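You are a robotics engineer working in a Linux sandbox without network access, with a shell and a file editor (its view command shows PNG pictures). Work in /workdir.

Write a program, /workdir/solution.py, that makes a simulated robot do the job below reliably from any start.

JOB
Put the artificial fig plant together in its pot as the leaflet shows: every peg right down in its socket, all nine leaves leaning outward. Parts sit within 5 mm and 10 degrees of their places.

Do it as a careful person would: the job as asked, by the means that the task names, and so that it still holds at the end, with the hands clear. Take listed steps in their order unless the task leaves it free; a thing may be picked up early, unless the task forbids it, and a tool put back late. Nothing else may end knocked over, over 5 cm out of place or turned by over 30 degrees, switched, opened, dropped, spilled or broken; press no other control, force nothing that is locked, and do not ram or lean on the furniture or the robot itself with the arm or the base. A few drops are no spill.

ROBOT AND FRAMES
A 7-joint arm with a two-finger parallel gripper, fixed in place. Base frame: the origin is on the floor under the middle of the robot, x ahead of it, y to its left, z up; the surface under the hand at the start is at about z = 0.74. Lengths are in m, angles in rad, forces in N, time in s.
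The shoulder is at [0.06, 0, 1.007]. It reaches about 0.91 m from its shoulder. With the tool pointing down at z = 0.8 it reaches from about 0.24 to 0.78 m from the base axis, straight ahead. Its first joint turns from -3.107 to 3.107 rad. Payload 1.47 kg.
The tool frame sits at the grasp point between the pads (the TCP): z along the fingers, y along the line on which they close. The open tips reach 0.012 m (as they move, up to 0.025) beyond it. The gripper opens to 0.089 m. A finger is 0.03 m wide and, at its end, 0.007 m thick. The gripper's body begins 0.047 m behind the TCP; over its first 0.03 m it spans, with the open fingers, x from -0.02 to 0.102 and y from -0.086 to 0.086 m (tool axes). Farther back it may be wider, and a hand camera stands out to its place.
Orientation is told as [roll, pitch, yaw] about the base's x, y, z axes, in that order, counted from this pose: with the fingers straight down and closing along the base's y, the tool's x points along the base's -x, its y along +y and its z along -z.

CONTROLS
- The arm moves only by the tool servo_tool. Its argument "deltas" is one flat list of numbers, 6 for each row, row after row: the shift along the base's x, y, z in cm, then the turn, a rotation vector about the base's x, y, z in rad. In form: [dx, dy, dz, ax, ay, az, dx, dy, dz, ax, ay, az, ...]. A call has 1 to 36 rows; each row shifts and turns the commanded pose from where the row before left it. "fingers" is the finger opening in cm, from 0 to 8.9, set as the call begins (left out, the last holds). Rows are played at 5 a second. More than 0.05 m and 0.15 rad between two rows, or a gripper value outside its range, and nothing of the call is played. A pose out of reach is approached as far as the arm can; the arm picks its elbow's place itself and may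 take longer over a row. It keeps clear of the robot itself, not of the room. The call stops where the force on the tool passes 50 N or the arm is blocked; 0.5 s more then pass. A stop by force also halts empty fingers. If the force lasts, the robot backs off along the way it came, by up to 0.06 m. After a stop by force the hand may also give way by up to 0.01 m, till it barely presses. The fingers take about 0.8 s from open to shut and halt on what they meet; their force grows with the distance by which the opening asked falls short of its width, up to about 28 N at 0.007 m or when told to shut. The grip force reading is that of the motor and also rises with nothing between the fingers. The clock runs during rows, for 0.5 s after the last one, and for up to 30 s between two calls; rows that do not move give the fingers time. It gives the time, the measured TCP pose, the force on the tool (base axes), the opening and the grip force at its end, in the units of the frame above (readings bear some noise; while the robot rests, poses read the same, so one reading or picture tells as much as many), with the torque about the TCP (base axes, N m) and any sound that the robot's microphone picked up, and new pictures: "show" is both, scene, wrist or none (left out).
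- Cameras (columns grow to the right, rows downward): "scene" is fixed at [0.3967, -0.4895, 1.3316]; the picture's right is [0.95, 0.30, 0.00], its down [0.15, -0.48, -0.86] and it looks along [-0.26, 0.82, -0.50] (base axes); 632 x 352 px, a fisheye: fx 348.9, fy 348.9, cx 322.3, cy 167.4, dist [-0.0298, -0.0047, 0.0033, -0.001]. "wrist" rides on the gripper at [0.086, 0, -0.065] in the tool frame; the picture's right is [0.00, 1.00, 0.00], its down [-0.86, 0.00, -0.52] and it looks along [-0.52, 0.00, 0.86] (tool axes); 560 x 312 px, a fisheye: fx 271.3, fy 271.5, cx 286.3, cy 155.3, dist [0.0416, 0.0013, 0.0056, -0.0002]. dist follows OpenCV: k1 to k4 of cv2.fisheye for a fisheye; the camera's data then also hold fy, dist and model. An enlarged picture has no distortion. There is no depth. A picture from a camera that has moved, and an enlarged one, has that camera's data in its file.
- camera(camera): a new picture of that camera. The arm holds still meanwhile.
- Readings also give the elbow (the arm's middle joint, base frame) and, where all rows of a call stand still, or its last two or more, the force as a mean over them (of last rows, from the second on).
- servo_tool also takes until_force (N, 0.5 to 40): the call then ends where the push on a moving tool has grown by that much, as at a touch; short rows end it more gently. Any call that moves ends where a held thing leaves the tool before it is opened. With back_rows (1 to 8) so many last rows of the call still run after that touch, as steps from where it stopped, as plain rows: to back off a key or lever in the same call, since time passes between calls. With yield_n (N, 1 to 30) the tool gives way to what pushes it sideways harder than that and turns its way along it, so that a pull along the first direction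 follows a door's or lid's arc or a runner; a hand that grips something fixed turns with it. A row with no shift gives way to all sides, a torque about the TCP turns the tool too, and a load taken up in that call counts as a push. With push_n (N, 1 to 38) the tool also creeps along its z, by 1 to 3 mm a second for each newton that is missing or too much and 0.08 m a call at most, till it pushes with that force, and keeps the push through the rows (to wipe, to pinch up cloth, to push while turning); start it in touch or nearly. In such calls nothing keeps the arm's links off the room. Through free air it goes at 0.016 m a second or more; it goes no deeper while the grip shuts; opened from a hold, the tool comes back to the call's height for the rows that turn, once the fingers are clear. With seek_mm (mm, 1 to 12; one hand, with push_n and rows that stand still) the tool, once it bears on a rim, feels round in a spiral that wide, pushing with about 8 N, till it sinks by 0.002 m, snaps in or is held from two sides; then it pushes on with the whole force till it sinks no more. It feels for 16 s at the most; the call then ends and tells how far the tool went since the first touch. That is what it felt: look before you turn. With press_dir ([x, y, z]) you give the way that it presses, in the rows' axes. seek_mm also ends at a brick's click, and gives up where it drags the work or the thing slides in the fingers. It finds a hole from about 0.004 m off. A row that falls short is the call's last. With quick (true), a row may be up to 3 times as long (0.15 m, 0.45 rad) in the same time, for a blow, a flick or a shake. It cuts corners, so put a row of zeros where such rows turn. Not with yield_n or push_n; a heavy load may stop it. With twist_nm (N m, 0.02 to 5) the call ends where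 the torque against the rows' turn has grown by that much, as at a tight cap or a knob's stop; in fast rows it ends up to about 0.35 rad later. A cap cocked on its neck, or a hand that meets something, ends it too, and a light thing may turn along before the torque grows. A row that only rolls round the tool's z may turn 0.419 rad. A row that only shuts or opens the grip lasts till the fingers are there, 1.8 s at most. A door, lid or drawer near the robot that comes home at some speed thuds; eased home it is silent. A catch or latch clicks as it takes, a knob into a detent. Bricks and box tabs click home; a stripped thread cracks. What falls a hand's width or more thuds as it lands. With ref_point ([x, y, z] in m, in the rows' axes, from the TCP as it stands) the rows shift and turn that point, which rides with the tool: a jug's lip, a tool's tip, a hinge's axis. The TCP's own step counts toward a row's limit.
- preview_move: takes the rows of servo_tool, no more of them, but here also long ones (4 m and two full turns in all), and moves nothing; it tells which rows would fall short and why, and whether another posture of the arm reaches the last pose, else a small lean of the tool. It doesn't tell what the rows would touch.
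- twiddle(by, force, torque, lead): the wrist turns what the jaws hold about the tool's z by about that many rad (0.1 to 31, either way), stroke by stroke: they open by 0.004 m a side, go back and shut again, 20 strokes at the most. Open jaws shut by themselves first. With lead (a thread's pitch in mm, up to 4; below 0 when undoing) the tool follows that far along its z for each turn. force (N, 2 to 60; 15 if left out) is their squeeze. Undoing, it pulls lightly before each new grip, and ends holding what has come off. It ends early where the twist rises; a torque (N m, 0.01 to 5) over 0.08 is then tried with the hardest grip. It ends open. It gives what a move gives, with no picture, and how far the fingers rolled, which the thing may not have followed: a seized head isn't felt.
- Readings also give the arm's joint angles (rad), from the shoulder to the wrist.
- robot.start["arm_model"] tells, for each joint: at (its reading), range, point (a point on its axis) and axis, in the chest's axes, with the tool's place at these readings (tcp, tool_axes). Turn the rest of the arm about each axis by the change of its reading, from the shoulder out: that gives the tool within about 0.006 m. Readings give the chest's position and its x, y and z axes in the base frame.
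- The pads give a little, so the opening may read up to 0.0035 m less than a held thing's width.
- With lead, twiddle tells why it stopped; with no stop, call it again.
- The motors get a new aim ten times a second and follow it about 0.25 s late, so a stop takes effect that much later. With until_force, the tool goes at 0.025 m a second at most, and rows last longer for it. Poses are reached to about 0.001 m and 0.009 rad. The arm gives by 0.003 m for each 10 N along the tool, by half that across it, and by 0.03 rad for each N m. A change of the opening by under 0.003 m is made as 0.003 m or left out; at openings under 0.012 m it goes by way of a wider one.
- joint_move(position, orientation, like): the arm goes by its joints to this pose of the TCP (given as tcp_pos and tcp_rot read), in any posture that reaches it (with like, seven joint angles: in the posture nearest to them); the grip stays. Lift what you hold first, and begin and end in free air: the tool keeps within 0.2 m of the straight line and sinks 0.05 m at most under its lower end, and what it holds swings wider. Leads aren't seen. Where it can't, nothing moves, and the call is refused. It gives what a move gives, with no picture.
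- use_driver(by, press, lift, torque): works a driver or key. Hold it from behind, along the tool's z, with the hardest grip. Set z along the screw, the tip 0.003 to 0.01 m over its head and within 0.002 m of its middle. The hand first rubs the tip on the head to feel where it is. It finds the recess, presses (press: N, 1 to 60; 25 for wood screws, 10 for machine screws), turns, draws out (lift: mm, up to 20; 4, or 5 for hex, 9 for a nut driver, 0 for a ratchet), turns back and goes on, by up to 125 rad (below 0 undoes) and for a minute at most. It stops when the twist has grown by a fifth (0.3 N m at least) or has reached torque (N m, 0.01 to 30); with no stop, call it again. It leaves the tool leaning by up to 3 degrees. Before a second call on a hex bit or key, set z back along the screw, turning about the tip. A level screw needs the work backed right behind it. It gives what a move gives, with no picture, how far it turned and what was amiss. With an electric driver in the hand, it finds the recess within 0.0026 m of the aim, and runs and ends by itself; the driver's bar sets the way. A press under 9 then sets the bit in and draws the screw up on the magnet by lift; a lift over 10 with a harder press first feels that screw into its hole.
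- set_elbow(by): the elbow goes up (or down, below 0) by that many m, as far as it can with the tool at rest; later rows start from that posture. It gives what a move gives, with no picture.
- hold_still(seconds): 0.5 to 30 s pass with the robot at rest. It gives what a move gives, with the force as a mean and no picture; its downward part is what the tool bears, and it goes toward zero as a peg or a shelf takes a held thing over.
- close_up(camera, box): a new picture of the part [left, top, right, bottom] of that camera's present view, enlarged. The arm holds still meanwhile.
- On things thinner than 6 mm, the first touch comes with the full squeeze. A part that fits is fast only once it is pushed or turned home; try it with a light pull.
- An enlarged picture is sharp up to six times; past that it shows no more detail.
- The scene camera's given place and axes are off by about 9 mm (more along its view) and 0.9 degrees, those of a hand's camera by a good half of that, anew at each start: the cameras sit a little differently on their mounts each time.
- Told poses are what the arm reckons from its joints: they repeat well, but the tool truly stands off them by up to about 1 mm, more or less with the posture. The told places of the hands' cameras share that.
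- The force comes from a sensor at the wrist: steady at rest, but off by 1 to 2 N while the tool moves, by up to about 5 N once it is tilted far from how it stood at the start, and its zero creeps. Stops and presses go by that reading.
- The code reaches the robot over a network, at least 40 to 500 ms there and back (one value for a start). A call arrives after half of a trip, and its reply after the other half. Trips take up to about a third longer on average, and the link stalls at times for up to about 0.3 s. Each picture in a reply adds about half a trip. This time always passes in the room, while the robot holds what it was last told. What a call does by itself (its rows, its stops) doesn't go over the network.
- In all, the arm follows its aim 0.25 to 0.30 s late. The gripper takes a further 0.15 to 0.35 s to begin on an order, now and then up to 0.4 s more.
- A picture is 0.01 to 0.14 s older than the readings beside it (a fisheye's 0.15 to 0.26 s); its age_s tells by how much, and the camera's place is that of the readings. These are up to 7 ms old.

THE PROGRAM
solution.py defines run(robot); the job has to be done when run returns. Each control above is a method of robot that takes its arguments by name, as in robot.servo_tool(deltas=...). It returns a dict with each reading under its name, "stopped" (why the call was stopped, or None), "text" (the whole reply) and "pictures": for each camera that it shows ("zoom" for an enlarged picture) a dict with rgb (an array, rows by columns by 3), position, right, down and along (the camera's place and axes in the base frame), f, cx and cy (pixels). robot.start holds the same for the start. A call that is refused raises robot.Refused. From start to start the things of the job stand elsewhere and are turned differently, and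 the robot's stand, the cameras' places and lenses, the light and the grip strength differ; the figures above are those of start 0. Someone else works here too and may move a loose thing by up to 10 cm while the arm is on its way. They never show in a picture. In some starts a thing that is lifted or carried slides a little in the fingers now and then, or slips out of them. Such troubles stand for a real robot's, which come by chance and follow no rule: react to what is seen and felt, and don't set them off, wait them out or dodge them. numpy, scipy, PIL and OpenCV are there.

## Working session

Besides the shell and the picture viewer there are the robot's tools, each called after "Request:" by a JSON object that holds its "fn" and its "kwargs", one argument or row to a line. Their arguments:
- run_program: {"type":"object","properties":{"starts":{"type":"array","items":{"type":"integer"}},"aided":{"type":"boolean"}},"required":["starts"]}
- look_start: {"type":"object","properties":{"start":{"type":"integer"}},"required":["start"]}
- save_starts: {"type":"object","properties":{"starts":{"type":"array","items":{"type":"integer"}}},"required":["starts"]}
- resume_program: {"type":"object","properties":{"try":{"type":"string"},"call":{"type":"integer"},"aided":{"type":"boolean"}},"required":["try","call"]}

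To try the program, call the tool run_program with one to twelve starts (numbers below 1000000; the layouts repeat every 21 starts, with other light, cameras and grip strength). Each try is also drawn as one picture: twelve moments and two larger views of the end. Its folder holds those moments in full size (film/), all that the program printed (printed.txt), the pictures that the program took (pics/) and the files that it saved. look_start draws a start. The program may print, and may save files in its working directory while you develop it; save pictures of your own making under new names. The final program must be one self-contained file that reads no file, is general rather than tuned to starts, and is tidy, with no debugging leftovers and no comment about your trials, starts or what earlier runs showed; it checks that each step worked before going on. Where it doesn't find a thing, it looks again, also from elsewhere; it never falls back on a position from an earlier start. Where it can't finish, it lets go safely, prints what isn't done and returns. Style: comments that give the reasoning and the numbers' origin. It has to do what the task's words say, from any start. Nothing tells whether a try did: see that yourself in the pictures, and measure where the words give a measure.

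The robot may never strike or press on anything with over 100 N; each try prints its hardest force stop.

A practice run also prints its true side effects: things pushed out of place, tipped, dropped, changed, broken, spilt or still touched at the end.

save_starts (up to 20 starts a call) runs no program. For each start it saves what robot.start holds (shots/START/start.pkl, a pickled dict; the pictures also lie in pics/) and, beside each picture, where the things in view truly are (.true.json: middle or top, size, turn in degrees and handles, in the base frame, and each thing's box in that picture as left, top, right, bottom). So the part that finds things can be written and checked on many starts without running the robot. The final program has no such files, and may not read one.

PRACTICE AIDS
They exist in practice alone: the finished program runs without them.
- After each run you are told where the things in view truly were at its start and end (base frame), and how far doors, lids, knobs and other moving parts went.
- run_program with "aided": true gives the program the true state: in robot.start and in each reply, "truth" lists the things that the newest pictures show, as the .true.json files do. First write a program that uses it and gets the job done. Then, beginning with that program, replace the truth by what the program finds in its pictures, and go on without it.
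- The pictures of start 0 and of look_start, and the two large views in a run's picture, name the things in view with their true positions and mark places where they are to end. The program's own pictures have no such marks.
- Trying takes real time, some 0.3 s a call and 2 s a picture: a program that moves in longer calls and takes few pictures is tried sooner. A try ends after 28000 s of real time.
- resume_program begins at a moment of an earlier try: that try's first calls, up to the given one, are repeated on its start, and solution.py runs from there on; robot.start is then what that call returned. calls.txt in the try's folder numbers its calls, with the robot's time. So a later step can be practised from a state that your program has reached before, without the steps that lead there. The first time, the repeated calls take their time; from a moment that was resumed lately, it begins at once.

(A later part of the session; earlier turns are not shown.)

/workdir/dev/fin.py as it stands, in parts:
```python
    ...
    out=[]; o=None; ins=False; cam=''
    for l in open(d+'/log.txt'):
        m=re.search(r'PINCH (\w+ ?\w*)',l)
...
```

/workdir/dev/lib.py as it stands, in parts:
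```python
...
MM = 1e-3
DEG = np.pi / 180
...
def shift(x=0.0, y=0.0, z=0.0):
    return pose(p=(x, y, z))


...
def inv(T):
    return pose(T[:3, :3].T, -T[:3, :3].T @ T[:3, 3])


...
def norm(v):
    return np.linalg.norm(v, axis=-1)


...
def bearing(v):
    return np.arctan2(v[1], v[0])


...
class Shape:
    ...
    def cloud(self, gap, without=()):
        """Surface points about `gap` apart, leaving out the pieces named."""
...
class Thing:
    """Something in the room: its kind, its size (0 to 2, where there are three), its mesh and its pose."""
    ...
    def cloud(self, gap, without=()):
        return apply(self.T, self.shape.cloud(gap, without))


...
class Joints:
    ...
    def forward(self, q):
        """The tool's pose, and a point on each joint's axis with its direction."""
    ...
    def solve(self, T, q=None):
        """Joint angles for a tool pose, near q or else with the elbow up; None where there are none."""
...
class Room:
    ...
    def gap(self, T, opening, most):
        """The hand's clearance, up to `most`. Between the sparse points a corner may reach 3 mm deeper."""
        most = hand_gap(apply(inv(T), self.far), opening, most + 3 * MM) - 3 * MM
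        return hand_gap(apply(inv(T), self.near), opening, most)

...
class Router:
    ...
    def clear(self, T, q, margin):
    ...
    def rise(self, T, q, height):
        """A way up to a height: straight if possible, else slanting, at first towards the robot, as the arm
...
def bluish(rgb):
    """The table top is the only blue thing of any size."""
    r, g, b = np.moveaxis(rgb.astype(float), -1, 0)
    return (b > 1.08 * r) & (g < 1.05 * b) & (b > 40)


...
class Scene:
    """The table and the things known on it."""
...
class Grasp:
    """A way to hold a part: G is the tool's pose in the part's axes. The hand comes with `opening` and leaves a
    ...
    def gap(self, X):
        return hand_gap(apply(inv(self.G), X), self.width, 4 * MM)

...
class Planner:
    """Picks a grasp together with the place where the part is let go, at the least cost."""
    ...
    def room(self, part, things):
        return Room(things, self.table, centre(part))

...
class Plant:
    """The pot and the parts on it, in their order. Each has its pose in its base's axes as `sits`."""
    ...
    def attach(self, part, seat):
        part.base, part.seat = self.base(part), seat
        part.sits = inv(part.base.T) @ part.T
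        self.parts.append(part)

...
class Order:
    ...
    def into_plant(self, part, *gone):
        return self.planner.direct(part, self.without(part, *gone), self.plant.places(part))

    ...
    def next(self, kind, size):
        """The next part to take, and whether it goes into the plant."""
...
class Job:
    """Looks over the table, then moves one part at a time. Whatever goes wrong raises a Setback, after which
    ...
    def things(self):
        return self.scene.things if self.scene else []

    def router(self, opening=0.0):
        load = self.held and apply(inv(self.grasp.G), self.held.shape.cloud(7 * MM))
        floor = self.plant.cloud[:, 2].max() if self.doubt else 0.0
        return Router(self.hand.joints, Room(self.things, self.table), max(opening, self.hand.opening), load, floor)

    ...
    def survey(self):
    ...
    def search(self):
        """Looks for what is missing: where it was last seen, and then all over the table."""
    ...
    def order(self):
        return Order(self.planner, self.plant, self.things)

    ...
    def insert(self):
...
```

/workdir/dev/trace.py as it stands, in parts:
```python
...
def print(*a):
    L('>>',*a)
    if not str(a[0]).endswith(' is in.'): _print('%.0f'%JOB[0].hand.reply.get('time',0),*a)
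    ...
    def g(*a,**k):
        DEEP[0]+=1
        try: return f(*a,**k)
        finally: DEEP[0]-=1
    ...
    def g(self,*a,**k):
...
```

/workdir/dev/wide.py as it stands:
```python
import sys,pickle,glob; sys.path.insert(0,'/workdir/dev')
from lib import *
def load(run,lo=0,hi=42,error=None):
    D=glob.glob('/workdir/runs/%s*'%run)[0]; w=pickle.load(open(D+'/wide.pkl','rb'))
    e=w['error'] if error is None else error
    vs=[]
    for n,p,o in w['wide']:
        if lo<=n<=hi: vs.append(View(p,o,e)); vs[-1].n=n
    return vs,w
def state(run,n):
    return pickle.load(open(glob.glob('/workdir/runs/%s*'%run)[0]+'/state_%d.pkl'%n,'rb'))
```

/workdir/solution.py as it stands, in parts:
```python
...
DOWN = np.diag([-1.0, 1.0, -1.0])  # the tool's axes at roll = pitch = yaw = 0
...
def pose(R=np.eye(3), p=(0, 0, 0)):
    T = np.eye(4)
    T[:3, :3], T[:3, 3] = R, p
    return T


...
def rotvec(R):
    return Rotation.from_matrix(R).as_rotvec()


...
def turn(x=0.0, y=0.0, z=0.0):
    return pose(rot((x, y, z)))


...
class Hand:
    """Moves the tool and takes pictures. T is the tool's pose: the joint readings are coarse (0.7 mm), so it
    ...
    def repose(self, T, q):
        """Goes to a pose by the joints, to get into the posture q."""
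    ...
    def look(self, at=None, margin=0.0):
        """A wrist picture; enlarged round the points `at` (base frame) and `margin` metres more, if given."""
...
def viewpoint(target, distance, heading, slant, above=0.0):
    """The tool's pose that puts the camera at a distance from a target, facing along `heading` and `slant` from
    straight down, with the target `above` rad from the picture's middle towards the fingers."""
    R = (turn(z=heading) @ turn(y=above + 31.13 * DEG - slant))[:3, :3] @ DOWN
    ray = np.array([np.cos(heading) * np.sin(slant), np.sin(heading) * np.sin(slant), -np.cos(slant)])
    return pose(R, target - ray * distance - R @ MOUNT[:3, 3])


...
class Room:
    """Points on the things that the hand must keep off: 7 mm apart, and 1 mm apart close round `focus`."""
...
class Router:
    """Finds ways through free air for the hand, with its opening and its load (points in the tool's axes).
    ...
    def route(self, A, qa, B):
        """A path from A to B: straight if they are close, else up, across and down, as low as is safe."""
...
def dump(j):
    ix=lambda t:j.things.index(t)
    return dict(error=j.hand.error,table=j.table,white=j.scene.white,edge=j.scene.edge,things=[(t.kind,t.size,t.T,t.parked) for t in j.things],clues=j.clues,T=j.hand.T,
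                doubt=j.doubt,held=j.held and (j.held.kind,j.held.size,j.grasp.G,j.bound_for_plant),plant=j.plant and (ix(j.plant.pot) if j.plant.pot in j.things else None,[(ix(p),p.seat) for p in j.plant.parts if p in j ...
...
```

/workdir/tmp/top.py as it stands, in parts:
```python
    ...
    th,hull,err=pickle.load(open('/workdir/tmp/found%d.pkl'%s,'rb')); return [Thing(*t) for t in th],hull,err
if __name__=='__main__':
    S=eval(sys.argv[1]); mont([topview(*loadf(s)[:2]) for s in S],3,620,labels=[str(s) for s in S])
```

View /workdir/tmp/a.png

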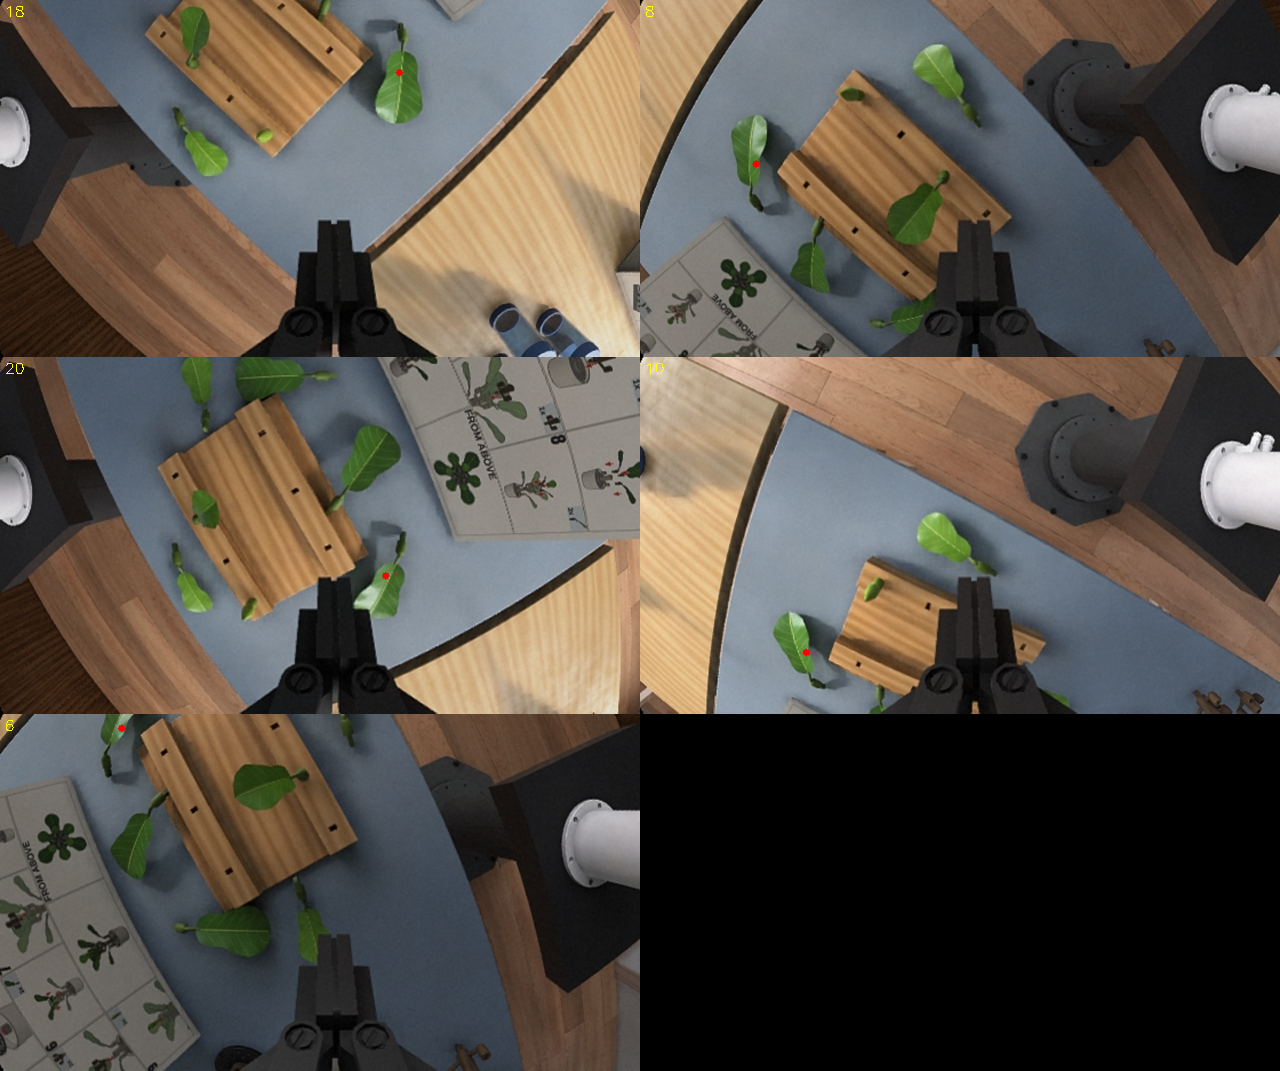

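```bash
cd /workdir; cat > dev/sv.py <<'E'
import sys,re,time; sys.path.insert(0,'/workdir/dev')
from wide import *
def truths(run,upto):
    out=[]
    for l in open(glob.glob('/workdir/runs/%s*'%run)[0]+'/log.txt'):
        m=re.search(r'#(\d+)\s+truth (.*) (\[.*\]) (\d+)',l)
        if m and int(m[1])<=upto: out.append((m[2].replace('plastic ','').replace(' piece','').replace('white plant ','').replace('stem ',''),np.array(eval(m[3])),int(m[4])))
    return out
def sweep_end(run):
    for l in open(glob.glob('/workdir/runs/%s*'%run)[0]+'/log.txt'):
        m=re.search(r'#(\d+) (SEARCH|GAUGE)',l)
        if m: return int(m[1])
class Rob: pass
def replay(run):
    n=sweep_end(run); vs,w=load(run,0,n); r=Rob(); r.start=w['start']; job=Job(r); job.search=lambda:None
    def sweep():
        for v in vs: v.T=v.told@job.hand.error
        return vs
    job.sweep=sweep; job.survey(); return job,vs,truths(run,n)
if __name__=='__main__':
    for run in sys.argv[1:]:
        t0=time.time(); job,vs,tr=replay(run); bad=[]
        for name,c,tilt in tr:
            d=min([norm((t.middle-c)[:2 if name in('leaflet',) else 3]) for t in job.things if t.name==name]+[9])
            if d>(0.012 if 'trunk' in name or name=='leaflet' else 0.006): bad.append('%s %s %s'%(name,c[:2],'MISSING' if d>0.1 else '%.0fmm'%(d/MM)))
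        print(run,len(vs),'views %.0fs'%(time.time()-t0),'edge',job.scene.edge.min(0).round(2),job.scene.edge.max(0).round(2),bad,'weak',[(t.name,round(t.agreement,2)) for t in job.things if t.agreement<0.65],flush=True)
E
(OMP_NUM_THREADS=1 python dev/sv.py 021_start42 021_start44 021_start45 021_start46 021_start47 > tmp/o1.txt 2>&1 &  OMP_NUM_THREADS=1 python dev/sv.py 021_start48 021_start49 021_start50 021_start51 021_start52 > tmp/o2.txt 2>&1; wait); cat tmp/o1.txt tmp/o2.txt; ls runs | head -20 | tr '\n' ' '; ls runs/*/wide.pkl | wc -l; ls runs/*/log.pkl | wc -l
```

```text
021_start42 20 views 12s edge [ 0.22 -0.71] [0.91 0.51] ['long trunk [0.354 0.009] 15mm', 'medium trunk [0.42  0.269] 13mm'] weak [('short trunk', np.float64(0.64))]
021_start44 20 views 10s edge [ 0.27 -0.66] [0.96 0.56] [] weak []
021_start45 8 views 15s edge [ 0.06 -0.16] [1.08 0.75] ['long trunk [0.123 0.415] MISSING', 'large leaf [0.449 0.658] 31mm', 'large leaf [0.195 0.697] MISSING', 'large leaf [0.065 0.743] MISSING', 'medium trunk [0.264 0.497] MISSING', 'short trunk [0.299 0.444] MISSING'] weak [('short trunk', np.float64(0.63)), ('long trunk', np.float64(0.59)), ('medium trunk', np.float64(0.52))]
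021_start46 20 views 9s edge [ 0.27 -0.56] [0.96 0.66] ['short trunk [0.337 0.61 ] 13mm', 'bud [ 0.381 -0.36 ] 7mm'] weak [('holder', np.float64(0.53)), ('holder', np.float64(0.61))]
021_start47 18 views 13s edge [-0.24 -0.17] [1.1  1.14] ['long trunk [-0.054  0.586] 15mm', 'medium trunk [0.059 0.438] 12mm'] weak []
021_start48 20 views 11s edge [ 0.27 -0.66] [0.96 0.56] [] weak [('holder', np.float64(0.49)), ('holder', np.float64(0.63))]
021_start49 20 views 14s edge [ 0.27 -0.31] [0.96 0.66] ['long trunk [0.359 0.187] 15mm', 'medium leaf [ 0.571 -0.422] MISSING', 'holder [ 0.47  -0.267] 43mm', 'leaflet [ 0.783 -0.217] MISSING'] weak [('holder', np.float64(0.59))]
021_start50 22 views 11s edge [ 0.22 -0.56] [0.91 0.66] ['long trunk [0.299 0.19 ] 17mm', 'medium trunk [0.398 0.561] 13mm'] weak [('holder', np.float64(0.61)), ('holder', np.float64(0.56))]
021_start51 20 views 10s edge [ 0.22 -0.66] [0.91 0.56] ['long trunk [0.286 0.127] 16mm', 'medium trunk [0.327 0.455] 12mm'] weak [('holder', np.float64(0.63))]
021_start52 24 views 10s edge [ 0.22 -0.66] [0.91 0.56] ['long trunk [0.689 0.357] 15mm', 'medium trunk [0.364 0.232] 14mm'] weak [('holder', np.float64(0.63)), ('holder', np.float64(0.64))]
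002_start1 003_start0 004_start0 005_start0 006_start1 006_start12 006_start7 007_start0 008_start0 008_start12 009_start1 010_start21 010_start22 010_start23 010_start24 010_start25 010_start26 010_start27 010_start28 010_start29 14
9
```

```bash
cd /workdir; cat > tmp/w2.py <<'E'
import sys; sys.path.insert(0,'dev')
from sv import *
for s in (42,44,45,46,47,48,49,50,51,52):
    run='021_start%d'%s; vs,w=load(run,0,sweep_end(run))
    print(s,' '.join('%.0f:%.0f'%(bearing(v.T[:3,3]-[0.06,0,0])/DEG,100*bluish(v.rgb).mean()) for v in vs))
E
python tmp/w2.py; dev/lg 021_start45 ">>|TAKE|SEARCH|PARK|REVIEW" 100 | grep -v "is in" | head -60
```

```text
42 14:46 -3:48 -20:45 -37:43 -54:44 -71:33 -88:22 -88:6 -71:21 -54:32 -37:40 -20:36 -3:41 14:47 31:47 48:39 65:22 65:18 48:29 31:35
44 -12:45 -29:36 -46:39 -63:32 -80:21 -79:5 -62:22 -45:31 -28:33 -11:32 6:45 23:49 40:45 57:34 74:17 73:5 56:20 39:32 22:42 5:48
45 21:29 4:35 -13:24 -13:13 4:30 21:31 38:24 38:26
46 13:44 -4:43 -21:36 -38:36 -55:35 -72:23 -71:10 -54:22 -37:31 -20:33 -3:30 14:42 31:44 48:39 65:26 82:12 81:1 64:15 47:27 30:35
47 39:35 22:31 5:34 -12:25 -12:14 5:30 22:32 39:31 56:42 73:49 90:42 107:28 124:12 123:1 107:12 90:23 73:38 56:42
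48 -47:41 -64:34 -81:20 -80:5 -63:22 -46:36 -29:37 -12:32 5:39 22:45 39:45 56:31 73:14 72:7 55:21 38:30 21:40 4:43 -13:40 -30:36
49 -11:41 -28:33 -45:36 -62:30 -79:20 -78:4 -61:18 -44:28 -27:26 -10:27 7:41 24:49 41:47 58:42 75:23 74:7 57:27 40:37 23:45 6:46
50 9:52 -9:45 -25:36 -42:39 -59:41 -76:26 -94:15 -92:2 -75:12 -58:26 -41:33 -24:29 -7:30 10:46 27:51 44:44 61:34 78:17 76:11 60:25 43:35 26:43
51 -4:44 -21:40 -38:40 -55:42 -72:29 -89:17 -88:3 -71:15 -54:29 -37:41 -20:35 -3:29 14:44 31:47 48:39 65:24 64:19 47:29 30:36 13:45
52 31:45 14:53 -3:54 -20:50 -37:47 -54:49 -71:45 -88:32 -105:23 -105:11 -88:12 -71:25 -54:35 -37:37 -20:34 -3:43 14:51 31:51 48:48 65:34 82:22 82:26 65:40 48:44
 35.1 #18 SEARCH
 196.2 #88 TAKE short trunk [0.238 0.321 0.747] tilt 55 False
 209.4 #92 >> Setback: not where it was: short trunk.
 209.4 #92 SEARCH
 344.1 #163 >> Setback: not found: holder.
 344.1 #163 TAKE gravel bed [0.237 0.336 0.74 ] tilt 0 True
 386.0 #186 TAKE long trunk [0.131 0.417 0.76 ] tilt 0 True
 424.1 #213 TAKE small leaf [0.375 0.191 0.748] tilt 61 False
 446.6 #225 PARK
 464.2 #232 TAKE medium leaf [0.501 0.365 0.755] tilt 55 False
 484.8 #244 PARK
 500.3 #251 TAKE small leaf [0.574 0.201 0.754] tilt 64 False
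 519.4 #266 PARK
 532.9 #273 TAKE medium trunk [0.247 0.509 0.75 ] tilt 64 False
 556.7 #286 PARK
 579.3 #294 TAKE short trunk [0.292 0.452 0.751] tilt 63 False
 603.6 #307 PARK
 620.4 #314 TAKE large leaf [0.427 0.599 0.753] tilt 41 True
 663.9 #343 TAKE large leaf [0.154 0.66 0.766] tilt 3 True
 716.3 #370 TAKE large leaf [0.02 0.698 0.743] tilt 51 False
 722.0 #373 >> Setback: not where it was: large leaf.
 722.0 #373 SEARCH
 849.4 #437 >> Setback: not found: holder.
 849.4 #437 TAKE large leaf [0.115 0.781 0.754] tilt 44 False
 878.4 #452 PARK
 893.2 #459 TAKE large leaf [0.2 0.34 0.753] tilt 41 True
 937.9 #483 TAKE medium trunk [0.761 0.019 0.751] tilt 65 True
 989.0 #513 TAKE medium leaf [0.56 0.288 0.765] tilt 3 True
1034.5 #542 TAKE medium leaf [0.64 0.06 0.751] tilt 52 True
1074.0 #565 TAKE medium leaf [0.701 0.112 0.749] tilt 52 False
1092.1 #577 PARK
1106.0 #584 TAKE medium leaf [ 0.62 -0.06 0.751] tilt 52 True
1128.6 #598 >> Setback: the medium leaf slipped out of the fingers.
1128.6 #598 SEARCH
1257.1 #667 >> Setback: not found: holder.
1257.1 #667 TAKE medium leaf [ 0.616 -0.061 0.751] tilt 52 True
1327.9 #703 TAKE short trunk [0.74 0.26 0.76] tilt 90 True
1380.5 #732 TAKE small leaf [0.483 0.258 0.753] tilt 61 True
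1433.2 #763 TAKE small leaf [0.42 0.119 0.75 ] tilt 61 True
1480.0 #790 TAKE small leaf [0.521 0.06 0.75 ] tilt 61 True
1526.6 #819 TAKE bud [0.571 0.131 0.764] tilt 2 True
1571.2 #843 REVIEW
```

```bash
cd /workdir; cat > dev/off.py <<'E'
import sys; sys.path.insert(0,'/workdir/dev')
from sv import *
def job_at(run,n):
    d=state(run,n); D=glob.glob('/workdir/runs/%s*'%run)[0]; w=pickle.load(open(D+'/wide.pkl','rb')); r=Rob(); r.start=w['start']; j=Job(r)
    j.hand.error=d['error']; j.table=d['table']; s=j.scene=Scene.__new__(Scene); s.table,s.white,s.edge=d['table'],d['white'],d['edge']; s.things=[]; j.clues=d['clues']; j.doubt=d.get('doubt',False)
    for k,z,T,n in d['things']: s.things.append(Thing(k,z,T)); s.things[-1].parked=n
    if d['plant']:
        j.plant=Plant(s.things[d['plant'][0]]); j.planner=Planner(j.hand.joints,j.table,s.edge)
        for i,seat in d['plant'][1]: j.plant.attach(s.things[i],seat)
    j.hand.T=d['T']; q=j.hand.joints.solve(d['T']); j.hand.reply=dict(r.start); j.hand.reply['joint angles']=q; j.hand.reply['width']=0.02
    if d['held']: k,z,G,b=d['held']; j.held=Thing(k,z,j.hand.T@inv(G)); j.grasp=j.gripped=Grasp(j.held,G); j.bound_for_plant=b
    return j
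E
cat > tmp/w3.py <<'E'
import sys; sys.path.insert(0,'dev')
from off import *
j=job_at('021_start50',367)
part,_=j.order().next('leaf',2); plan=j.order().into_plant(part); g=plan.grasp
print(plan.cost,part.T.round(3)); np.set_printoptions(precision=3,suppress=True)
for T in [part.T@g.G]+[part.T @ g.G @ shift(0, side * aside, -back) for aside, back in ((0.08, 0.08), (0.06, 0.13), (0.04, 0.06), (0, 0.07)) for side in (1, -1)]:
    q=j.hand.joints.solve(T); print(T[:3,3],T[:3,2],T[:3,0],q)
    if q is not None: print('    pts',j.hand.joints.forward(q)[1][[3,4,5,6]].round(2).tolist())
print(j.hand.joints.low,j.hand.joints.high)
j=job_at('021_start44',288); print(j.hand.T[:3,3],j.plant.cloud[:,2].max())
r=j.router(); print([r.rise(j.hand.T,j.hand.q,h) is not None for h in 0.74+np.array([0, 0.15, 0.22, 0.29, 0.35, 0.41, 0.47])])
print(r.room.gap(j.hand.T,0.02,0.02))
E
python tmp/w3.py
```

```text
2.85334443510159 [[-0.072 -0.983 -0.17   0.277]
 [ 0.465 -0.184  0.866 -0.348]
 [-0.882 -0.016  0.47   0.749]
 [ 0.     0.     0.     1.   ]]
[ 0.272 -0.327  0.77 ] [ 0.123 -0.589 -0.799] [ 0.137 -0.787  0.601] [-1.629  0.126  0.624  2.653 -2.276  0.36   2.581]
    pts [[0.09, -0.08, 1.29], [0.21, -0.24, 1.01], [0.21, -0.24, 1.01], [0.25, -0.24, 0.89]]
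[ 0.184 -0.294  0.833] [ 0.123 -0.589 -0.799] [ 0.137 -0.787  0.601] [-2.552 -0.863  1.173  3.079 -1.144 -0.781  1.448]
    pts [[0.26, 0.08, 1.21], [0.08, -0.16, 1.02], [0.08, -0.16, 1.02], [0.17, -0.21, 0.95]]
[ 0.341 -0.265  0.835] [ 0.123 -0.589 -0.799] [ 0.137 -0.787  0.601] [-0.899 -0.165  0.193  2.749 -1.509  0.35   2.102]
    pts [[0.07, 0.0, 1.3], [0.25, -0.16, 1.05], [0.25, -0.16, 1.05], [0.32, -0.18, 0.95]]
[ 0.197 -0.261  0.873] [ 0.123 -0.589 -0.799] [ 0.137 -0.787  0.601] None
[ 0.315 -0.239  0.875] [ 0.123 -0.589 -0.799] [ 0.137 -0.787  0.601] [-0.782 -0.473  0.121  2.92  -1.116  0.387  1.726]
    pts [[0.0, 0.07, 1.29], [0.21, -0.12, 1.08], [0.21, -0.12, 1.08], [0.3, -0.15, 0.99]]
[ 0.226 -0.299  0.817] [ 0.123 -0.589 -0.799] [ 0.137 -0.787  0.601] [-2.333 -0.606  1.263  3.077 -0.716 -0.504  1.212]
    pts [[0.2, 0.08, 1.26], [0.12, -0.15, 1.0], [0.12, -0.15, 1.0], [0.21, -0.21, 0.94]]
[ 0.304 -0.284  0.819] [ 0.123 -0.589 -0.799] [ 0.137 -0.787  0.601] [-1.262 -0.143  0.403  2.758 -1.803  0.254  2.283]
    pts [[0.08, 0.0, 1.3], [0.22, -0.19, 1.04], [0.22, -0.19, 1.04], [0.29, -0.2, 0.94]]
[ 0.264 -0.285  0.826] [ 0.123 -0.589 -0.799] [ 0.137 -0.787  0.601] [-2.21  -0.717  1.212  2.962 -1.108 -0.424  1.71 ]
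    pts [[0.21, 0.11, 1.24], [0.16, -0.16, 1.03], [0.16, -0.16, 1.03], [0.25, -0.2, 0.95]]
[ 0.264 -0.285  0.826] [ 0.123 -0.589 -0.799] [ 0.137 -0.787  0.601] [-2.21  -0.717  1.212  2.962 -1.108 -0.424  1.71 ]
    pts [[0.21, 0.11, 1.24], [0.16, -0.16, 1.03], [0.16, -0.16, 1.03], [0.25, -0.2, 0.95]]
[-2.974 -1.945 -2.974  0.028 -2.974 -1.578 -2.974] [2.974 1.979 2.974 3.079 2.974 3.027 2.974]
[ 0.55  -0.086  0.929] 0.9578938416620594
[True, True, True, True, True, True, True]
-0.008005558133125305
```

```bash
cd /workdir; cat dev/build.py; cat > tmp/prev.py <<'E'
import pickle
def run(robot):
    hand=Hand(robot); J=hand.joints; rnd=np.random.default_rng(1); out=[]
    T=viewpoint(np.array([0.5,0,1.15]),0,0,12*DEG); T=shift(0.45,0,1.1)@pose(DOWN)
    hand.repose(T,J.solve(T)); hand.look()
    router=Router(J,Room([],0.74),0.02)
    while len(out)<260:
        r=rnd.uniform(0.24,0.5); b=rnd.uniform(-2.0,2.0); z=rnd.uniform(0.77,0.98); a=rnd.uniform(0,6.283)
        T=shift(r*np.cos(b),r*np.sin(b),z)@turn(z=a)@turn(y=rnd.uniform(0,55)*DEG)@turn(z=rnd.choice([0,np.pi])+rnd.normal()*0.4)@pose(DOWN)
        q=J.solve(T)
        if q is None: continue
        path=router.route(hand.T,hand.q,T)
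        if not path: continue
        P=[hand.T]+[p for k,p in enumerate(path) if k==0 or p is not path[k-1]]
        if len(P)>37: continue
        rows=[np.r_[(B[:3,3]-A[:3,3])*100,rotvec(B[:3,:3]@A[:3,:3].T)] for A,B in zip(P,P[1:])]
        try: rep=robot.preview_move(deltas=np.ravel(rows).tolist())
        except robot.Refused as e: rep=dict(text='REFUSED '+str(e))
        out.append((T,q,len(rows),rep))
    print(out[0][3]); pickle.dump(out,open('prev.pkl','wb'))
E
cp solution.py tmp/solution_dev_backup.py; python dev/build.py tmp/prev.py; tail -5 solution.py
```

```text
import sys,glob
src=''.join(open(f).read() for f in sorted(glob.glob('/workdir/src/*.py')))
open('/workdir/dev/lib.py','w').write(src)
if len(sys.argv)>1:
    open('/workdir/solution.py','w').write(src+''.join('\n\n'+open(f).read() for f in sys.argv[1:] if f!='final'))
        rows=[np.r_[(B[:3,3]-A[:3,3])*100,rotvec(B[:3,:3]@A[:3,:3].T)] for A,B in zip(P,P[1:])]
        try: rep=robot.preview_move(deltas=np.ravel(rows).tolist())
        except robot.Refused as e: rep=dict(text='REFUSED '+str(e))
        out.append((T,q,len(rows),rep))
    print(out[0][3]); pickle.dump(out,open('prev.pkl','wb'))
```

Request:
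{"fn": "run_program", "kwargs": {
  "starts": [50]
}}

```text
start 50: the program ran to its end; ended at 67 s after 262 calls; force stops 0; side effects: none; picture: runs/022_start50/film.png
truly, at the start (base frame, m): white plant pot middle [0.521, 0.091, 0.784], turned 23.0 degrees; gravel bed middle [0.324, 0.067, 0.748], turned -57.0 degrees; long trunk piece middle [0.299, 0.19, 0.782], turned 16.0 degrees; large plastic leaf middle [0.595, 0.233, 0.744], turned 177.0 degrees; large plastic leaf middle [0.531, 0.355, 0.797], turned 0.0 degrees; large plastic leaf middle [0.7, 0.425, 0.744], turned -9.0 degrees; medium trunk piece middle [0.398, 0.561, 0.778], turned 41.0 degrees; medium plastic leaf middle [0.556, -0.176, 0.8], turned 7.0 degrees; medium plastic leaf middle [0.565, -0.255, 0.8], turned 7.0 degrees; medium plastic leaf middle [0.574, -0.335, 0.8], turned 7.0 degrees; short trunk piece middle [0.277, 0.504, 0.774], turned -65.0 degrees; small plastic leaf middle [0.242, -0.114, 0.737], turned -130.0 degrees; small plastic leaf middle [0.391, -0.2, 0.759], turned 11.0 degrees; small plastic leaf middle [0.271, -0.31, 0.744], turned 100.0 degrees; plastic bud middle [0.414, -0.369, 0.784], turned -83.0 degrees; stem holder middle [0.425, 0.355, 0.753], turned -90.0 degrees
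truly, at the end (base frame, m): white plant pot middle [0.521, 0.091, 0.784], turned 23.0 degrees; gravel bed middle [0.324, 0.067, 0.748], turned -57.0 degrees; long trunk piece middle [0.299, 0.19, 0.782], turned 16.0 degrees; large plastic leaf middle [0.595, 0.233, 0.744], turned 177.0 degrees; large plastic leaf middle [0.531, 0.355, 0.797], turned 0.0 degrees; large plastic leaf middle [0.7, 0.425, 0.744], turned -9.0 degrees; medium trunk piece middle [0.398, 0.561, 0.778], turned 41.0 degrees; medium plastic leaf middle [0.556, -0.176, 0.8], turned 7.0 degrees; medium plastic leaf middle [0.565, -0.255, 0.8], turned 7.0 degrees; medium plastic leaf middle [0.574, -0.335, 0.8], turned 7.0 degrees; short trunk piece middle [0.277, 0.504, 0.774], turned -65.0 degrees; small plastic leaf middle [0.242, -0.114, 0.737], turned -130.0 degrees; small plastic leaf middle [0.391, -0.2, 0.759], turned 11.0 degrees; small plastic leaf middle [0.271, -0.31, 0.744], turned 100.0 degrees; plastic bud middle [0.414, -0.369, 0.784], turned -83.0 degrees; stem holder middle [0.475, -0.266, 0.753], turned -83.0 degrees
{'stopped': None, 'text': 'every row is in reach', 'every row is in reach': '', 'pictures': {}}
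```

```bash
cd /workdir; cat > tmp/w4.py <<'E'
import sys; sys.path.insert(0,'dev')
from off import *
import collections
o=pickle.load(open('runs/022_start50/prev.pkl','rb')); j=job_at('021_start50',367); J=j.hand.joints
np.set_printoptions(precision=2,suppress=True)
bad=[x for x in o if 'every row' not in x[3]['text']]; print(len(bad),len(o))
print(set(re.sub(r'[-\d.]+','N',x[3]['text'])[:260] for x in bad))
for T,q,n,rep in sorted(o,key=lambda x:-x[1][3])[:70]:
    w=J.forward(q)[1][4]; ok='every row' in rep['text']
    if not ok or q[3]>2.8: print('ok ' if ok else 'BAD',q,'wr',w-J.points[1],'b%.0f'%(bearing(T[:3,3])/DEG),n,'' if ok else rep['text'][:70])
print('---')
for T,q,n,rep in sorted(o,key=lambda x:-x[1][3])[70:]:
    w=J.forward(q)[1][4]; ok='every row' in rep['text']
    if not ok: print(q,'wr',w-J.points[1],'b%.0f'%(bearing(T[:3,3])/DEG),n,rep['text'][:90])
E
python tmp/w4.py
```

```text
8 260
{"would fall short: row N, N, N, N, N, N, N, N (row N: the arm would meet the robot's body; short by N m and N rad; another posture of the arm reaches the last pose)", "would fall short: row N (row N: the arm would meet the robot's body; short by N m and N rad; another posture of the arm reaches the last pose)", "would fall short: row N, N, N, N, N, N, N (row N: the arm would meet the robot's body; short by N m and N rad; no clear posture reaches the last pose from here; it does with the tool turned by [N, N, N] rad about the base axes)", "would fall short: row N, N (row N: the arm would meet the robot's body; short by N m and N rad; no clear posture reaches the last pose from here; it does with the tool turned by [N, N, N] rad about the base axes)", "would fall short: row N, N, N, N (row N: the arm would meet the robot's body; short by N m and N rad; no clear posture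 reaches the last pose from here; it does with the tool turned by [N, N, N] rad about the base axes)", "would fall short: row N, N (row N: the arm would meet the robot's body; short by N m and N rad; another posture of the arm reaches the last pose)"}
ok  [ 0.5  -0.62 -1.01  3.08 -1.45  0.86 -0.8 ] wr [ 0.14 -0.07  0.01] b-24 16 
ok  [ 0.75 -0.67 -0.15  3.08 -2.14  0.15 -0.02] wr [0.12 0.08 0.06] b38 20 
ok  [ 0.3  -0.52  0.57  3.08  0.5   0.65 -2.79] wr [0.1  0.12 0.02] b32 12 
ok  [-2.24 -0.85  0.58  3.08  1.25  1.36 -2.51] wr [-0.01 -0.14  0.07] b-51 29 
BAD [ 2.07 -0.47 -0.11  3.08  2.21  0.43 -2.69] wr [-0.06  0.14  0.03] b109 27 would fall short: row 26, 27 (row 26: the arm would meet the robot's b
ok  [-0.05 -0.62 -0.11  3.08 -0.84  0.59  1.18] wr [ 0.15 -0.02  0.05] b-14 33 
ok  [ 1.62 -0.38 -0.78  3.08 -0.95  0.3  -2.33] wr [ 0.1   0.12 -0.  ] b54 15 
ok  [ 1.7  -0.8  -0.38  3.08 -0.54  0.58 -2.18] wr [0.04 0.14 0.07] b71 16 
ok  [-0.42 -1.57  1.2   3.08  1.22  1.61 -1.97] wr [0.1  0.11 0.05] b21 21 
ok  [ 0.06 -0.71  0.06  3.08  0.66  0.66 -1.48] wr [0.14 0.02 0.07] b14 19 
ok  [ 0.79 -0.55 -0.12  3.08 -0.62  0.92 -0.29] wr [0.12 0.09 0.04] b13 16 
ok  [-0.86 -0.72  1.01  3.08  0.92  0.79  0.11] wr [0.16 0.02 0.02] b-7 33 
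ok  [ 0.73 -1.01 -0.33  3.08 -0.71  0.76  1.29] wr [0.12 0.04 0.1 ] b18 28 
ok  [ 1.49 -0.32 -0.87  3.08 -1.26  1.17 -0.75] wr [ 0.12  0.1  -0.01] b-5 12 
ok  [-1.43 -0.88  0.88  3.08 -1.21 -0.57 -1.45] wr [ 0.13 -0.08  0.05] b-17 19 
ok  [ 1.61 -1.89 -0.42  3.08 -1.02  1.81  1.11] wr [0.06 0.   0.14] b20 25 
ok  [ 2.04 -0.71 -0.51  3.08  2.31 -0.17 -2.55] wr [0.01 0.15 0.05] b74 26 
ok  [ 0.29 -1.41 -1.54  3.08  0.87 -1.1  -2.2 ] wr [ 0.08 -0.13 -0.  ] b-57 34 
ok  [ 0.45 -0.67 -0.    3.07  0.01  0.37  0.29] wr [0.13 0.06 0.06] b22 28 
BAD [-1.79 -0.27  0.21  3.07 -1.8   0.61 -0.42] wr [-0.   -0.16 -0.  ] b-98 34 would fall short: row 27, 28, 29, 30, 31, 32, 33, 34 (row 27: the arm 
ok  [ 1.82 -0.66 -0.05  3.07  0.18 -0.02  0.13] wr [-0.03  0.15  0.06] b91 20 
ok  [ 0.72 -0.92 -0.    3.06 -0.09  0.81  0.39] wr [0.1  0.09 0.1 ] b32 23 
ok  [-1.39 -0.49  0.    3.06 -0.    0.58 -0.62] wr [ 0.03 -0.16  0.04] b-66 31 
ok  [ 1.52 -0.63  0.01  3.05 -0.13  0.52  0.87] wr [0.01 0.15 0.06] b74 21 
ok  [ 0.51 -0.58 -0.14  3.05 -2.18  0.33  2.28] wr [0.15 0.06 0.05] b20 32 
ok  [ 2.83 -0.5  -0.68  3.04  0.84 -0.17 -1.08] wr [-0.09  0.14  0.03] b111 26 
ok  [-1.15 -1.09 -0.02  3.03 -0.8   0.93 -2.1 ] wr [ 0.04 -0.1   0.13] b-76 16 
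ok  [-0.23 -1.02  0.    3.03  0.02  1.11 -0.76] wr [ 0.12 -0.03  0.12] b-9 24 
ok  [ 1.77 -0.09 -0.27  3.01  2.15  0.8  -2.48] wr [ 0.01  0.18 -0.02] b96 30 
ok  [ 0.77 -1.35 -0.    3.01 -0.05  1.24  0.24] wr [0.05 0.05 0.16] b32 22 
ok  [ 1.38 -0.85  0.    3.   -1.1   1.02 -0.55] wr [0.03 0.14 0.11] b42 12 
ok  [-0.53 -0.57 -0.01  3.    0.36  0.79 -1.28] wr [ 0.14 -0.09  0.07] b-16 23 
ok  [-1.02 -0.82 -0.    2.98 -0.14  0.65 -2.66] wr [ 0.08 -0.13  0.11] b-52 13 
ok  [ 1.38 -0.83  0.    2.98  0.19  0.95 -1.52] wr [0.03 0.15 0.11] b72 17 
ok  [ 0.02 -0.48 -0.01  2.97  0.35  0.65 -1.15] wr [0.18 0.   0.06] b6 22 
ok  [ 0.26 -0.32  0.01  2.96 -0.32  0.74 -0.79] wr [0.18 0.05 0.03] b5 18 
ok  [ 1.09 -0.07  0.11  2.95 -1.74  0.82 -0.7 ] wr [ 0.07  0.18 -0.01] b37 12 
ok  [-1.89 -0.5   0.02  2.95 -0.27  0.48 -2.48] wr [-0.05 -0.18  0.07] b-99 23 
ok  [ 1.07 -0.57 -0.    2.93  0.12  0.87 -1.98] wr [0.09 0.16 0.09] b54 14 
BAD [ 2.24 -0.22  0.14  2.93 -1.74  0.74 -0.57] wr [-0.14  0.14  0.02] b106 26 would fall short: row 20, 21, 22, 23, 24, 25, 26 (row 20: the arm woul
ok  [-1.26 -0.84 -0.    2.93 -0.11  0.9  -2.87] wr [ 0.05 -0.15  0.13] b-64 13 
ok  [-1.32 -0.96 -0.    2.92 -0.32  1.12 -1.73] wr [ 0.03 -0.13  0.15] b-76 26 
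ok  [ 0.98 -0.72  0.02  2.91 -0.73  0.59 -1.38] wr [0.09 0.14 0.12] b42 10 
ok  [-0.7  -0.41  0.15  2.9  -1.33  0.41 -1.52] wr [ 0.17 -0.1   0.06] b-33 14 
ok  [ 1.19 -0.86  0.    2.9  -0.02  1.07  0.4 ] wr [0.06 0.14 0.14] b55 20 
ok  [ 0.75 -0.78  0.01  2.87 -0.64  1.47 -1.  ] wr [0.12 0.12 0.14] b1 13 
ok  [-1.82 -0.31 -0.    2.87  0.51  0.86 -2.15] wr [-0.05 -0.21  0.05] b-75 31 
ok  [ 0.5  -0.13  0.06  2.87 -1.43  0.75  2.28] wr [0.19 0.12 0.01] b9 33 
ok  [-1.46 -0.62 -0.    2.86  0.53  1.09 -1.88] wr [ 0.02 -0.19  0.12] b-51 28 
ok  [-0.57 -0.19  0.02  2.85 -0.59  0.48 -0.96] wr [ 0.19 -0.11  0.03] b-30 25 
ok  [ 0.75 -0.31  0.    2.85 -0.    0.6  -2.6 ] wr [0.16 0.15 0.06] b36 13 
ok  [ 0.05 -0.98  0.    2.83  0.36  1.12 -1.17] wr [0.14 0.01 0.19] b14 19 
ok  [ 0.34 -0.17  0.09  2.83 -1.62  0.76 -0.89] wr [0.21 0.1  0.03] b5 14 
ok  [-0.01 -0.09 -0.01  2.83  0.94  0.66 -2.15] wr [ 0.23 -0.    0.01] b11 19 
ok  [ 1.05 -0.54 -0.02  2.82  0.18  0.31 -0.47] wr [0.11 0.18 0.12] b53 17 
ok  [ 1.68 -0.25 -0.    2.81 -0.26  0.84  2.47] wr [-0.02  0.23  0.05] b75 29 
ok  [-0.63 -0.09 -0.01  2.81  1.17  0.94 -2.53] wr [ 0.19 -0.14  0.02] b-7 26 
ok  [-2.03 -0.84  0.    2.81  0.18  0.83 -1.16] wr [-0.07 -0.15  0.17] b-101 35 
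ok  [-1.01 -0.82 -0.    2.81 -0.75  1.32 -1.35] wr [ 0.09 -0.14  0.17] b-79 22 
ok  [ 1.19 -0.71  0.    2.81  0.15  0.98  2.3 ] wr [0.07 0.17 0.15] b62 34 
ok  [ 1.59 -0.79 -0.    2.81  0.01  1.12 -1.33] wr [-0.    0.17  0.17] b78 16 
ok  [ 0.06 -0.42 -0.01  2.81  0.18  0.9  -2.97] wr [0.22 0.01 0.09] b7 9 
---
[ 2.25 -0.22 -0.01  2.77 -0.71  1.15  2.43] wr [-0.15  0.19  0.06] b84 29 would fall short: row 26, 27, 28, 29 (row 26: the arm would meet the robot's body; short b
[ 2.17 -0.22 -0.01  2.71 -0.52  0.87  1.44] wr [-0.14  0.21  0.07] b99 19 would fall short: row 19 (row 19: the arm would meet the robot's body; short by 0.034 m an
[ 2.03  0.16 -0.01  2.4  -0.09  1.02 -0.87] wr [-0.15  0.32  0.04] b102 22 would fall short: row 22 (row 22: the arm would meet the robot's body; short by 0.091 m an
[ 2.25 -0.05 -0.02  2.26 -0.46  1.14 -1.34] wr [-0.22  0.29  0.15] b107 22 would fall short: row 21, 22 (row 21: the arm would meet the robot's body; short by 0.04 m
[ 2.58  0.15 -0.04  2.25 -0.81  1.4  -0.96] wr [-0.32  0.22  0.08] b112 27 would fall short: row 21 (row 21: the arm would meet the robot's body; short by 0.01 m and
```

```bash
cd /workdir; cat > tmp/w3.py <<'E'
import sys; sys.path.insert(0,'dev')
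from off import *
np.set_printoptions(precision=3,suppress=True)
j=job_at('021_start44',288); print(j.hand.q, j.doubt)
j.hand.reply['width']=0.0167
r=j.router(); X=j.plant.cloud; middle=np.r_[j.plant.pot.T[:2,3],X[:,2].max()-0.1]
for h in 0.74+np.array([0.22, 0.29, 0.35, 0.41, 0.47]):
    u=r.rise(j.hand.T,j.hand.q,h); print(h,u and u[0][:3,3])
for heading in bearing(middle) + (np.arange(4) + 0.5) * 2 * np.pi / 4:
    T=viewpoint(middle,0.3,heading,35*DEG); q=j.hand.joints.solve(T); print(q, q is not None and r.clear(T,q,0.03), r.route(j.hand.T,j.hand.q,T) is not None)
for t in j.things: 
    g=Room([t],0.74).gap(j.hand.T,0.0167,0.02)
    if g<0.015: print(t.name,t.middle,g)
for d in (0.005,0.01,0.02,0.04,0.06): print(d,r.room.gap(shift(z=d)@j.hand.T,0.0167,0.02))
E
python tmp/w3.py
```

```text
[-0.064 -0.077  0.066  2.495 -1.784  0.648 -0.974] True
0.96 [ 0.55  -0.086  0.96 ]
1.03 [ 0.55  -0.086  1.03 ]
1.0899999999999999 [ 0.55  -0.086  1.09 ]
1.15 [ 0.55  -0.086  1.15 ]
1.21 [ 0.55  -0.086  1.21 ]
[-0.359 -0.117  0.003  1.957  0.059  1.263  2.16 ] True True
[-0.316  0.379  0.002  1.315  0.041  1.502  0.643] True True
[-0.074  0.369 -0.002  1.329 -0.042  1.497 -0.68 ] True True
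[-0.042 -0.128 -0.003  1.968 -0.058  1.261 -2.208] True True
long trunk [ 0.55  -0.102  0.852] 0.0060561025745466774
large leaf [ 0.567 -0.007  0.904] -0.008005558133125305
large leaf [ 0.473 -0.13   0.908] 0.005167375929989208
0.005 -0.004329289304632901
0.01 -9.892377357969412e-05
0.02 0.008367141263811523
0.04 0.02
0.06 0.02
```

```bash
cd /workdir; for s in 42 44 47 48 51 52; do echo == $s; dev/lg 021_start$s ">> Set|SEARCH|REVIEW" 100; done; dev/lg 021_start42 "#4(2[1-9]|3[0-4]) " 150 | grep -v "@"; dev/lg 021_start45 "#59[3-9] " 150 | grep -v "@"
```

```text
== 42
 171.4 #84 >> Setback: the long trunk has moved.
 171.4 #84 SEARCH
 841.1 #425 >> Setback: the small leaf slipped out of the fingers.
 841.1 #425 SEARCH
1157.6 #589 REVIEW
== 44
 102.6 #59 >> Setback: the gravel bed has moved.
 102.6 #59 SEARCH
 471.8 #288 REVIEW
 471.8 #288 >> Setback: the pot is not to be seen.
 471.8 #288 REVIEW
 471.8 #288 >> Setback: the pot is not to be seen.
 471.8 #288 REVIEW
 471.8 #288 >> Setback: the pot is not to be seen.
 471.8 #288 REVIEW
 471.8 #288 >> Setback: the pot is not to be seen.
 471.8 #288 REVIEW
 471.8 #288 >> Setback: the pot is not to be seen.
 471.8 #288 REVIEW
 471.8 #288 >> Setback: the pot is not to be seen.
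 471.8 #288 REVIEW
 471.8 #288 >> Setback: the pot is not to be seen.
 471.8 #288 REVIEW
 471.8 #288 >> Setback: the pot is not to be seen.
 471.8 #288 REVIEW
 471.8 #288 >> Setback: the pot is not to be seen.
 471.8 #288 REVIEW
 471.8 #288 >> Setback: the pot is not to be seen.
 471.8 #288 REVIEW
 471.8 #288 >> Setback: the pot is not to be seen.
 471.8 #288 REVIEW
 471.8 #288 >> Setback: the pot is not to be seen.
== 47
 227.8 #134 >> Setback: the small leaf slipped out of the fingers.
 227.8 #134 SEARCH
 852.9 #523 REVIEW
== 48
 883.6 #500 REVIEW
== 51
 143.2 #81 >> Setback: the long trunk has moved.
 143.2 #81 SEARCH
 901.0 #524 REVIEW
== 52
 963.9 #479 REVIEW
 831.0 #421 servo 4 {'until_force': 10} p [0.2986,0.4292,0.7714] F [-0.2,-0.2,0.6] w 0.0201 
 833.2 #421 PINCH small leaf [0.3 0.451 0.75 ] tilt 61 spin -0 pitch 15
 833.2 #422 servo 1 {'fingers': 0.0} p [0.2986,0.4292,0.7714] F [-0.1,-0.3,0.6] w 0.0123 
 834.9 #423 servo 8 {} p [0.299,0.4288,0.8162] F [-0.2,-0.3,0.5] w 0.0123 
 837.3 #424 fit small leaf r2.0 a 0.89 [0.3,-0.08,0.04,0.16,-1.27,-0.23]
 837.3 #424 INSERT
 837.3 #425 servo 35 {} p [0.4011,0.3597,1.0945] F [-0.5,0.3,0.4] w 0.0 stopped in row 12: the held thing left the tool; the commanded pose is now the
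 837.3 #425 truth small plastic leaf [0.405,0.505,0.754] 125
 841.1 #425 sits small leaf [0.01,-0.21,0.23,0.99,3.22,0.45] lean 5.8
 841.1 #425 >> Setback: the small leaf slipped out of the fingers.
 841.1 #425 SEARCH
 841.1 #426 servo 1 {'fingers': 0.0} p [0.401,0.3597,1.0942] F [-0.1,0.0,0.2] w 0.0 
 842.2 #427 servo 27 {} p [0.3203,0.3254,0.9821] F [0.0,-0.1,0.3] w 0.0 
 848.5 #429 servo 11 {} p [0.3429,0.3953,0.9814] F [0.0,-0.1,0.3] w 0.0 
 851.9 #431 servo 11 {} p [0.4144,0.4088,0.9813] F [0.0,-0.1,0.2] w 0.0 
 855.4 #433 servo 11 {} p [0.4616,0.353,0.9813] F [-0.2,0.1,0.2] w 0.0 
1121.7 #593 fit medium leaf r1.5 a 0.95 [0.95,0.96] [-0.37,0.22,0.47,0.02,0.35,-0.12]
1121.7 #594 servo 4 {'until_force': 10} p [0.6358,-0.0516,0.7763] F [-0.5,0.4,0.9] w 0.0199 
1123.5 #595 fit medium leaf r1.5 a 0.94 [0.95,0.93] [0.48,-0.29,-0.4,-0.05,-0.29,0.12]
1123.5 #596 servo 4 {'until_force': 10} p [0.636,-0.0525,0.7755] F [-0.7,0.2,1.1] w 0.0199 
1125.2 #596 PINCH medium leaf [ 0.62 -0.06 0.75] tilt 51 spin -0 pitch 25
1125.2 #597 servo 1 {'fingers': 0.0} p [0.636,-0.0525,0.7755] F [-0.6,0.1,1.1] w 0.0123 
1126.7 #598 servo 8 {} p [0.6357,-0.0528,0.8205] F [-0.4,0.1,0.8] w 0.0 stopped in row 8: the held thing left the tool; the commanded pose is now the 
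1126.7 #598 truth medium plastic leaf [0.662,-0.036,0.744] 52
1128.6 #598 >> Setback: the medium leaf slipped out of the fingers.
1128.6 #598 SEARCH
1128.6 #599 servo 1 {'fingers': 0.0} p [0.6357,-0.0527,0.8202] F [-0.4,0.2,0.8] w 0.0 
```

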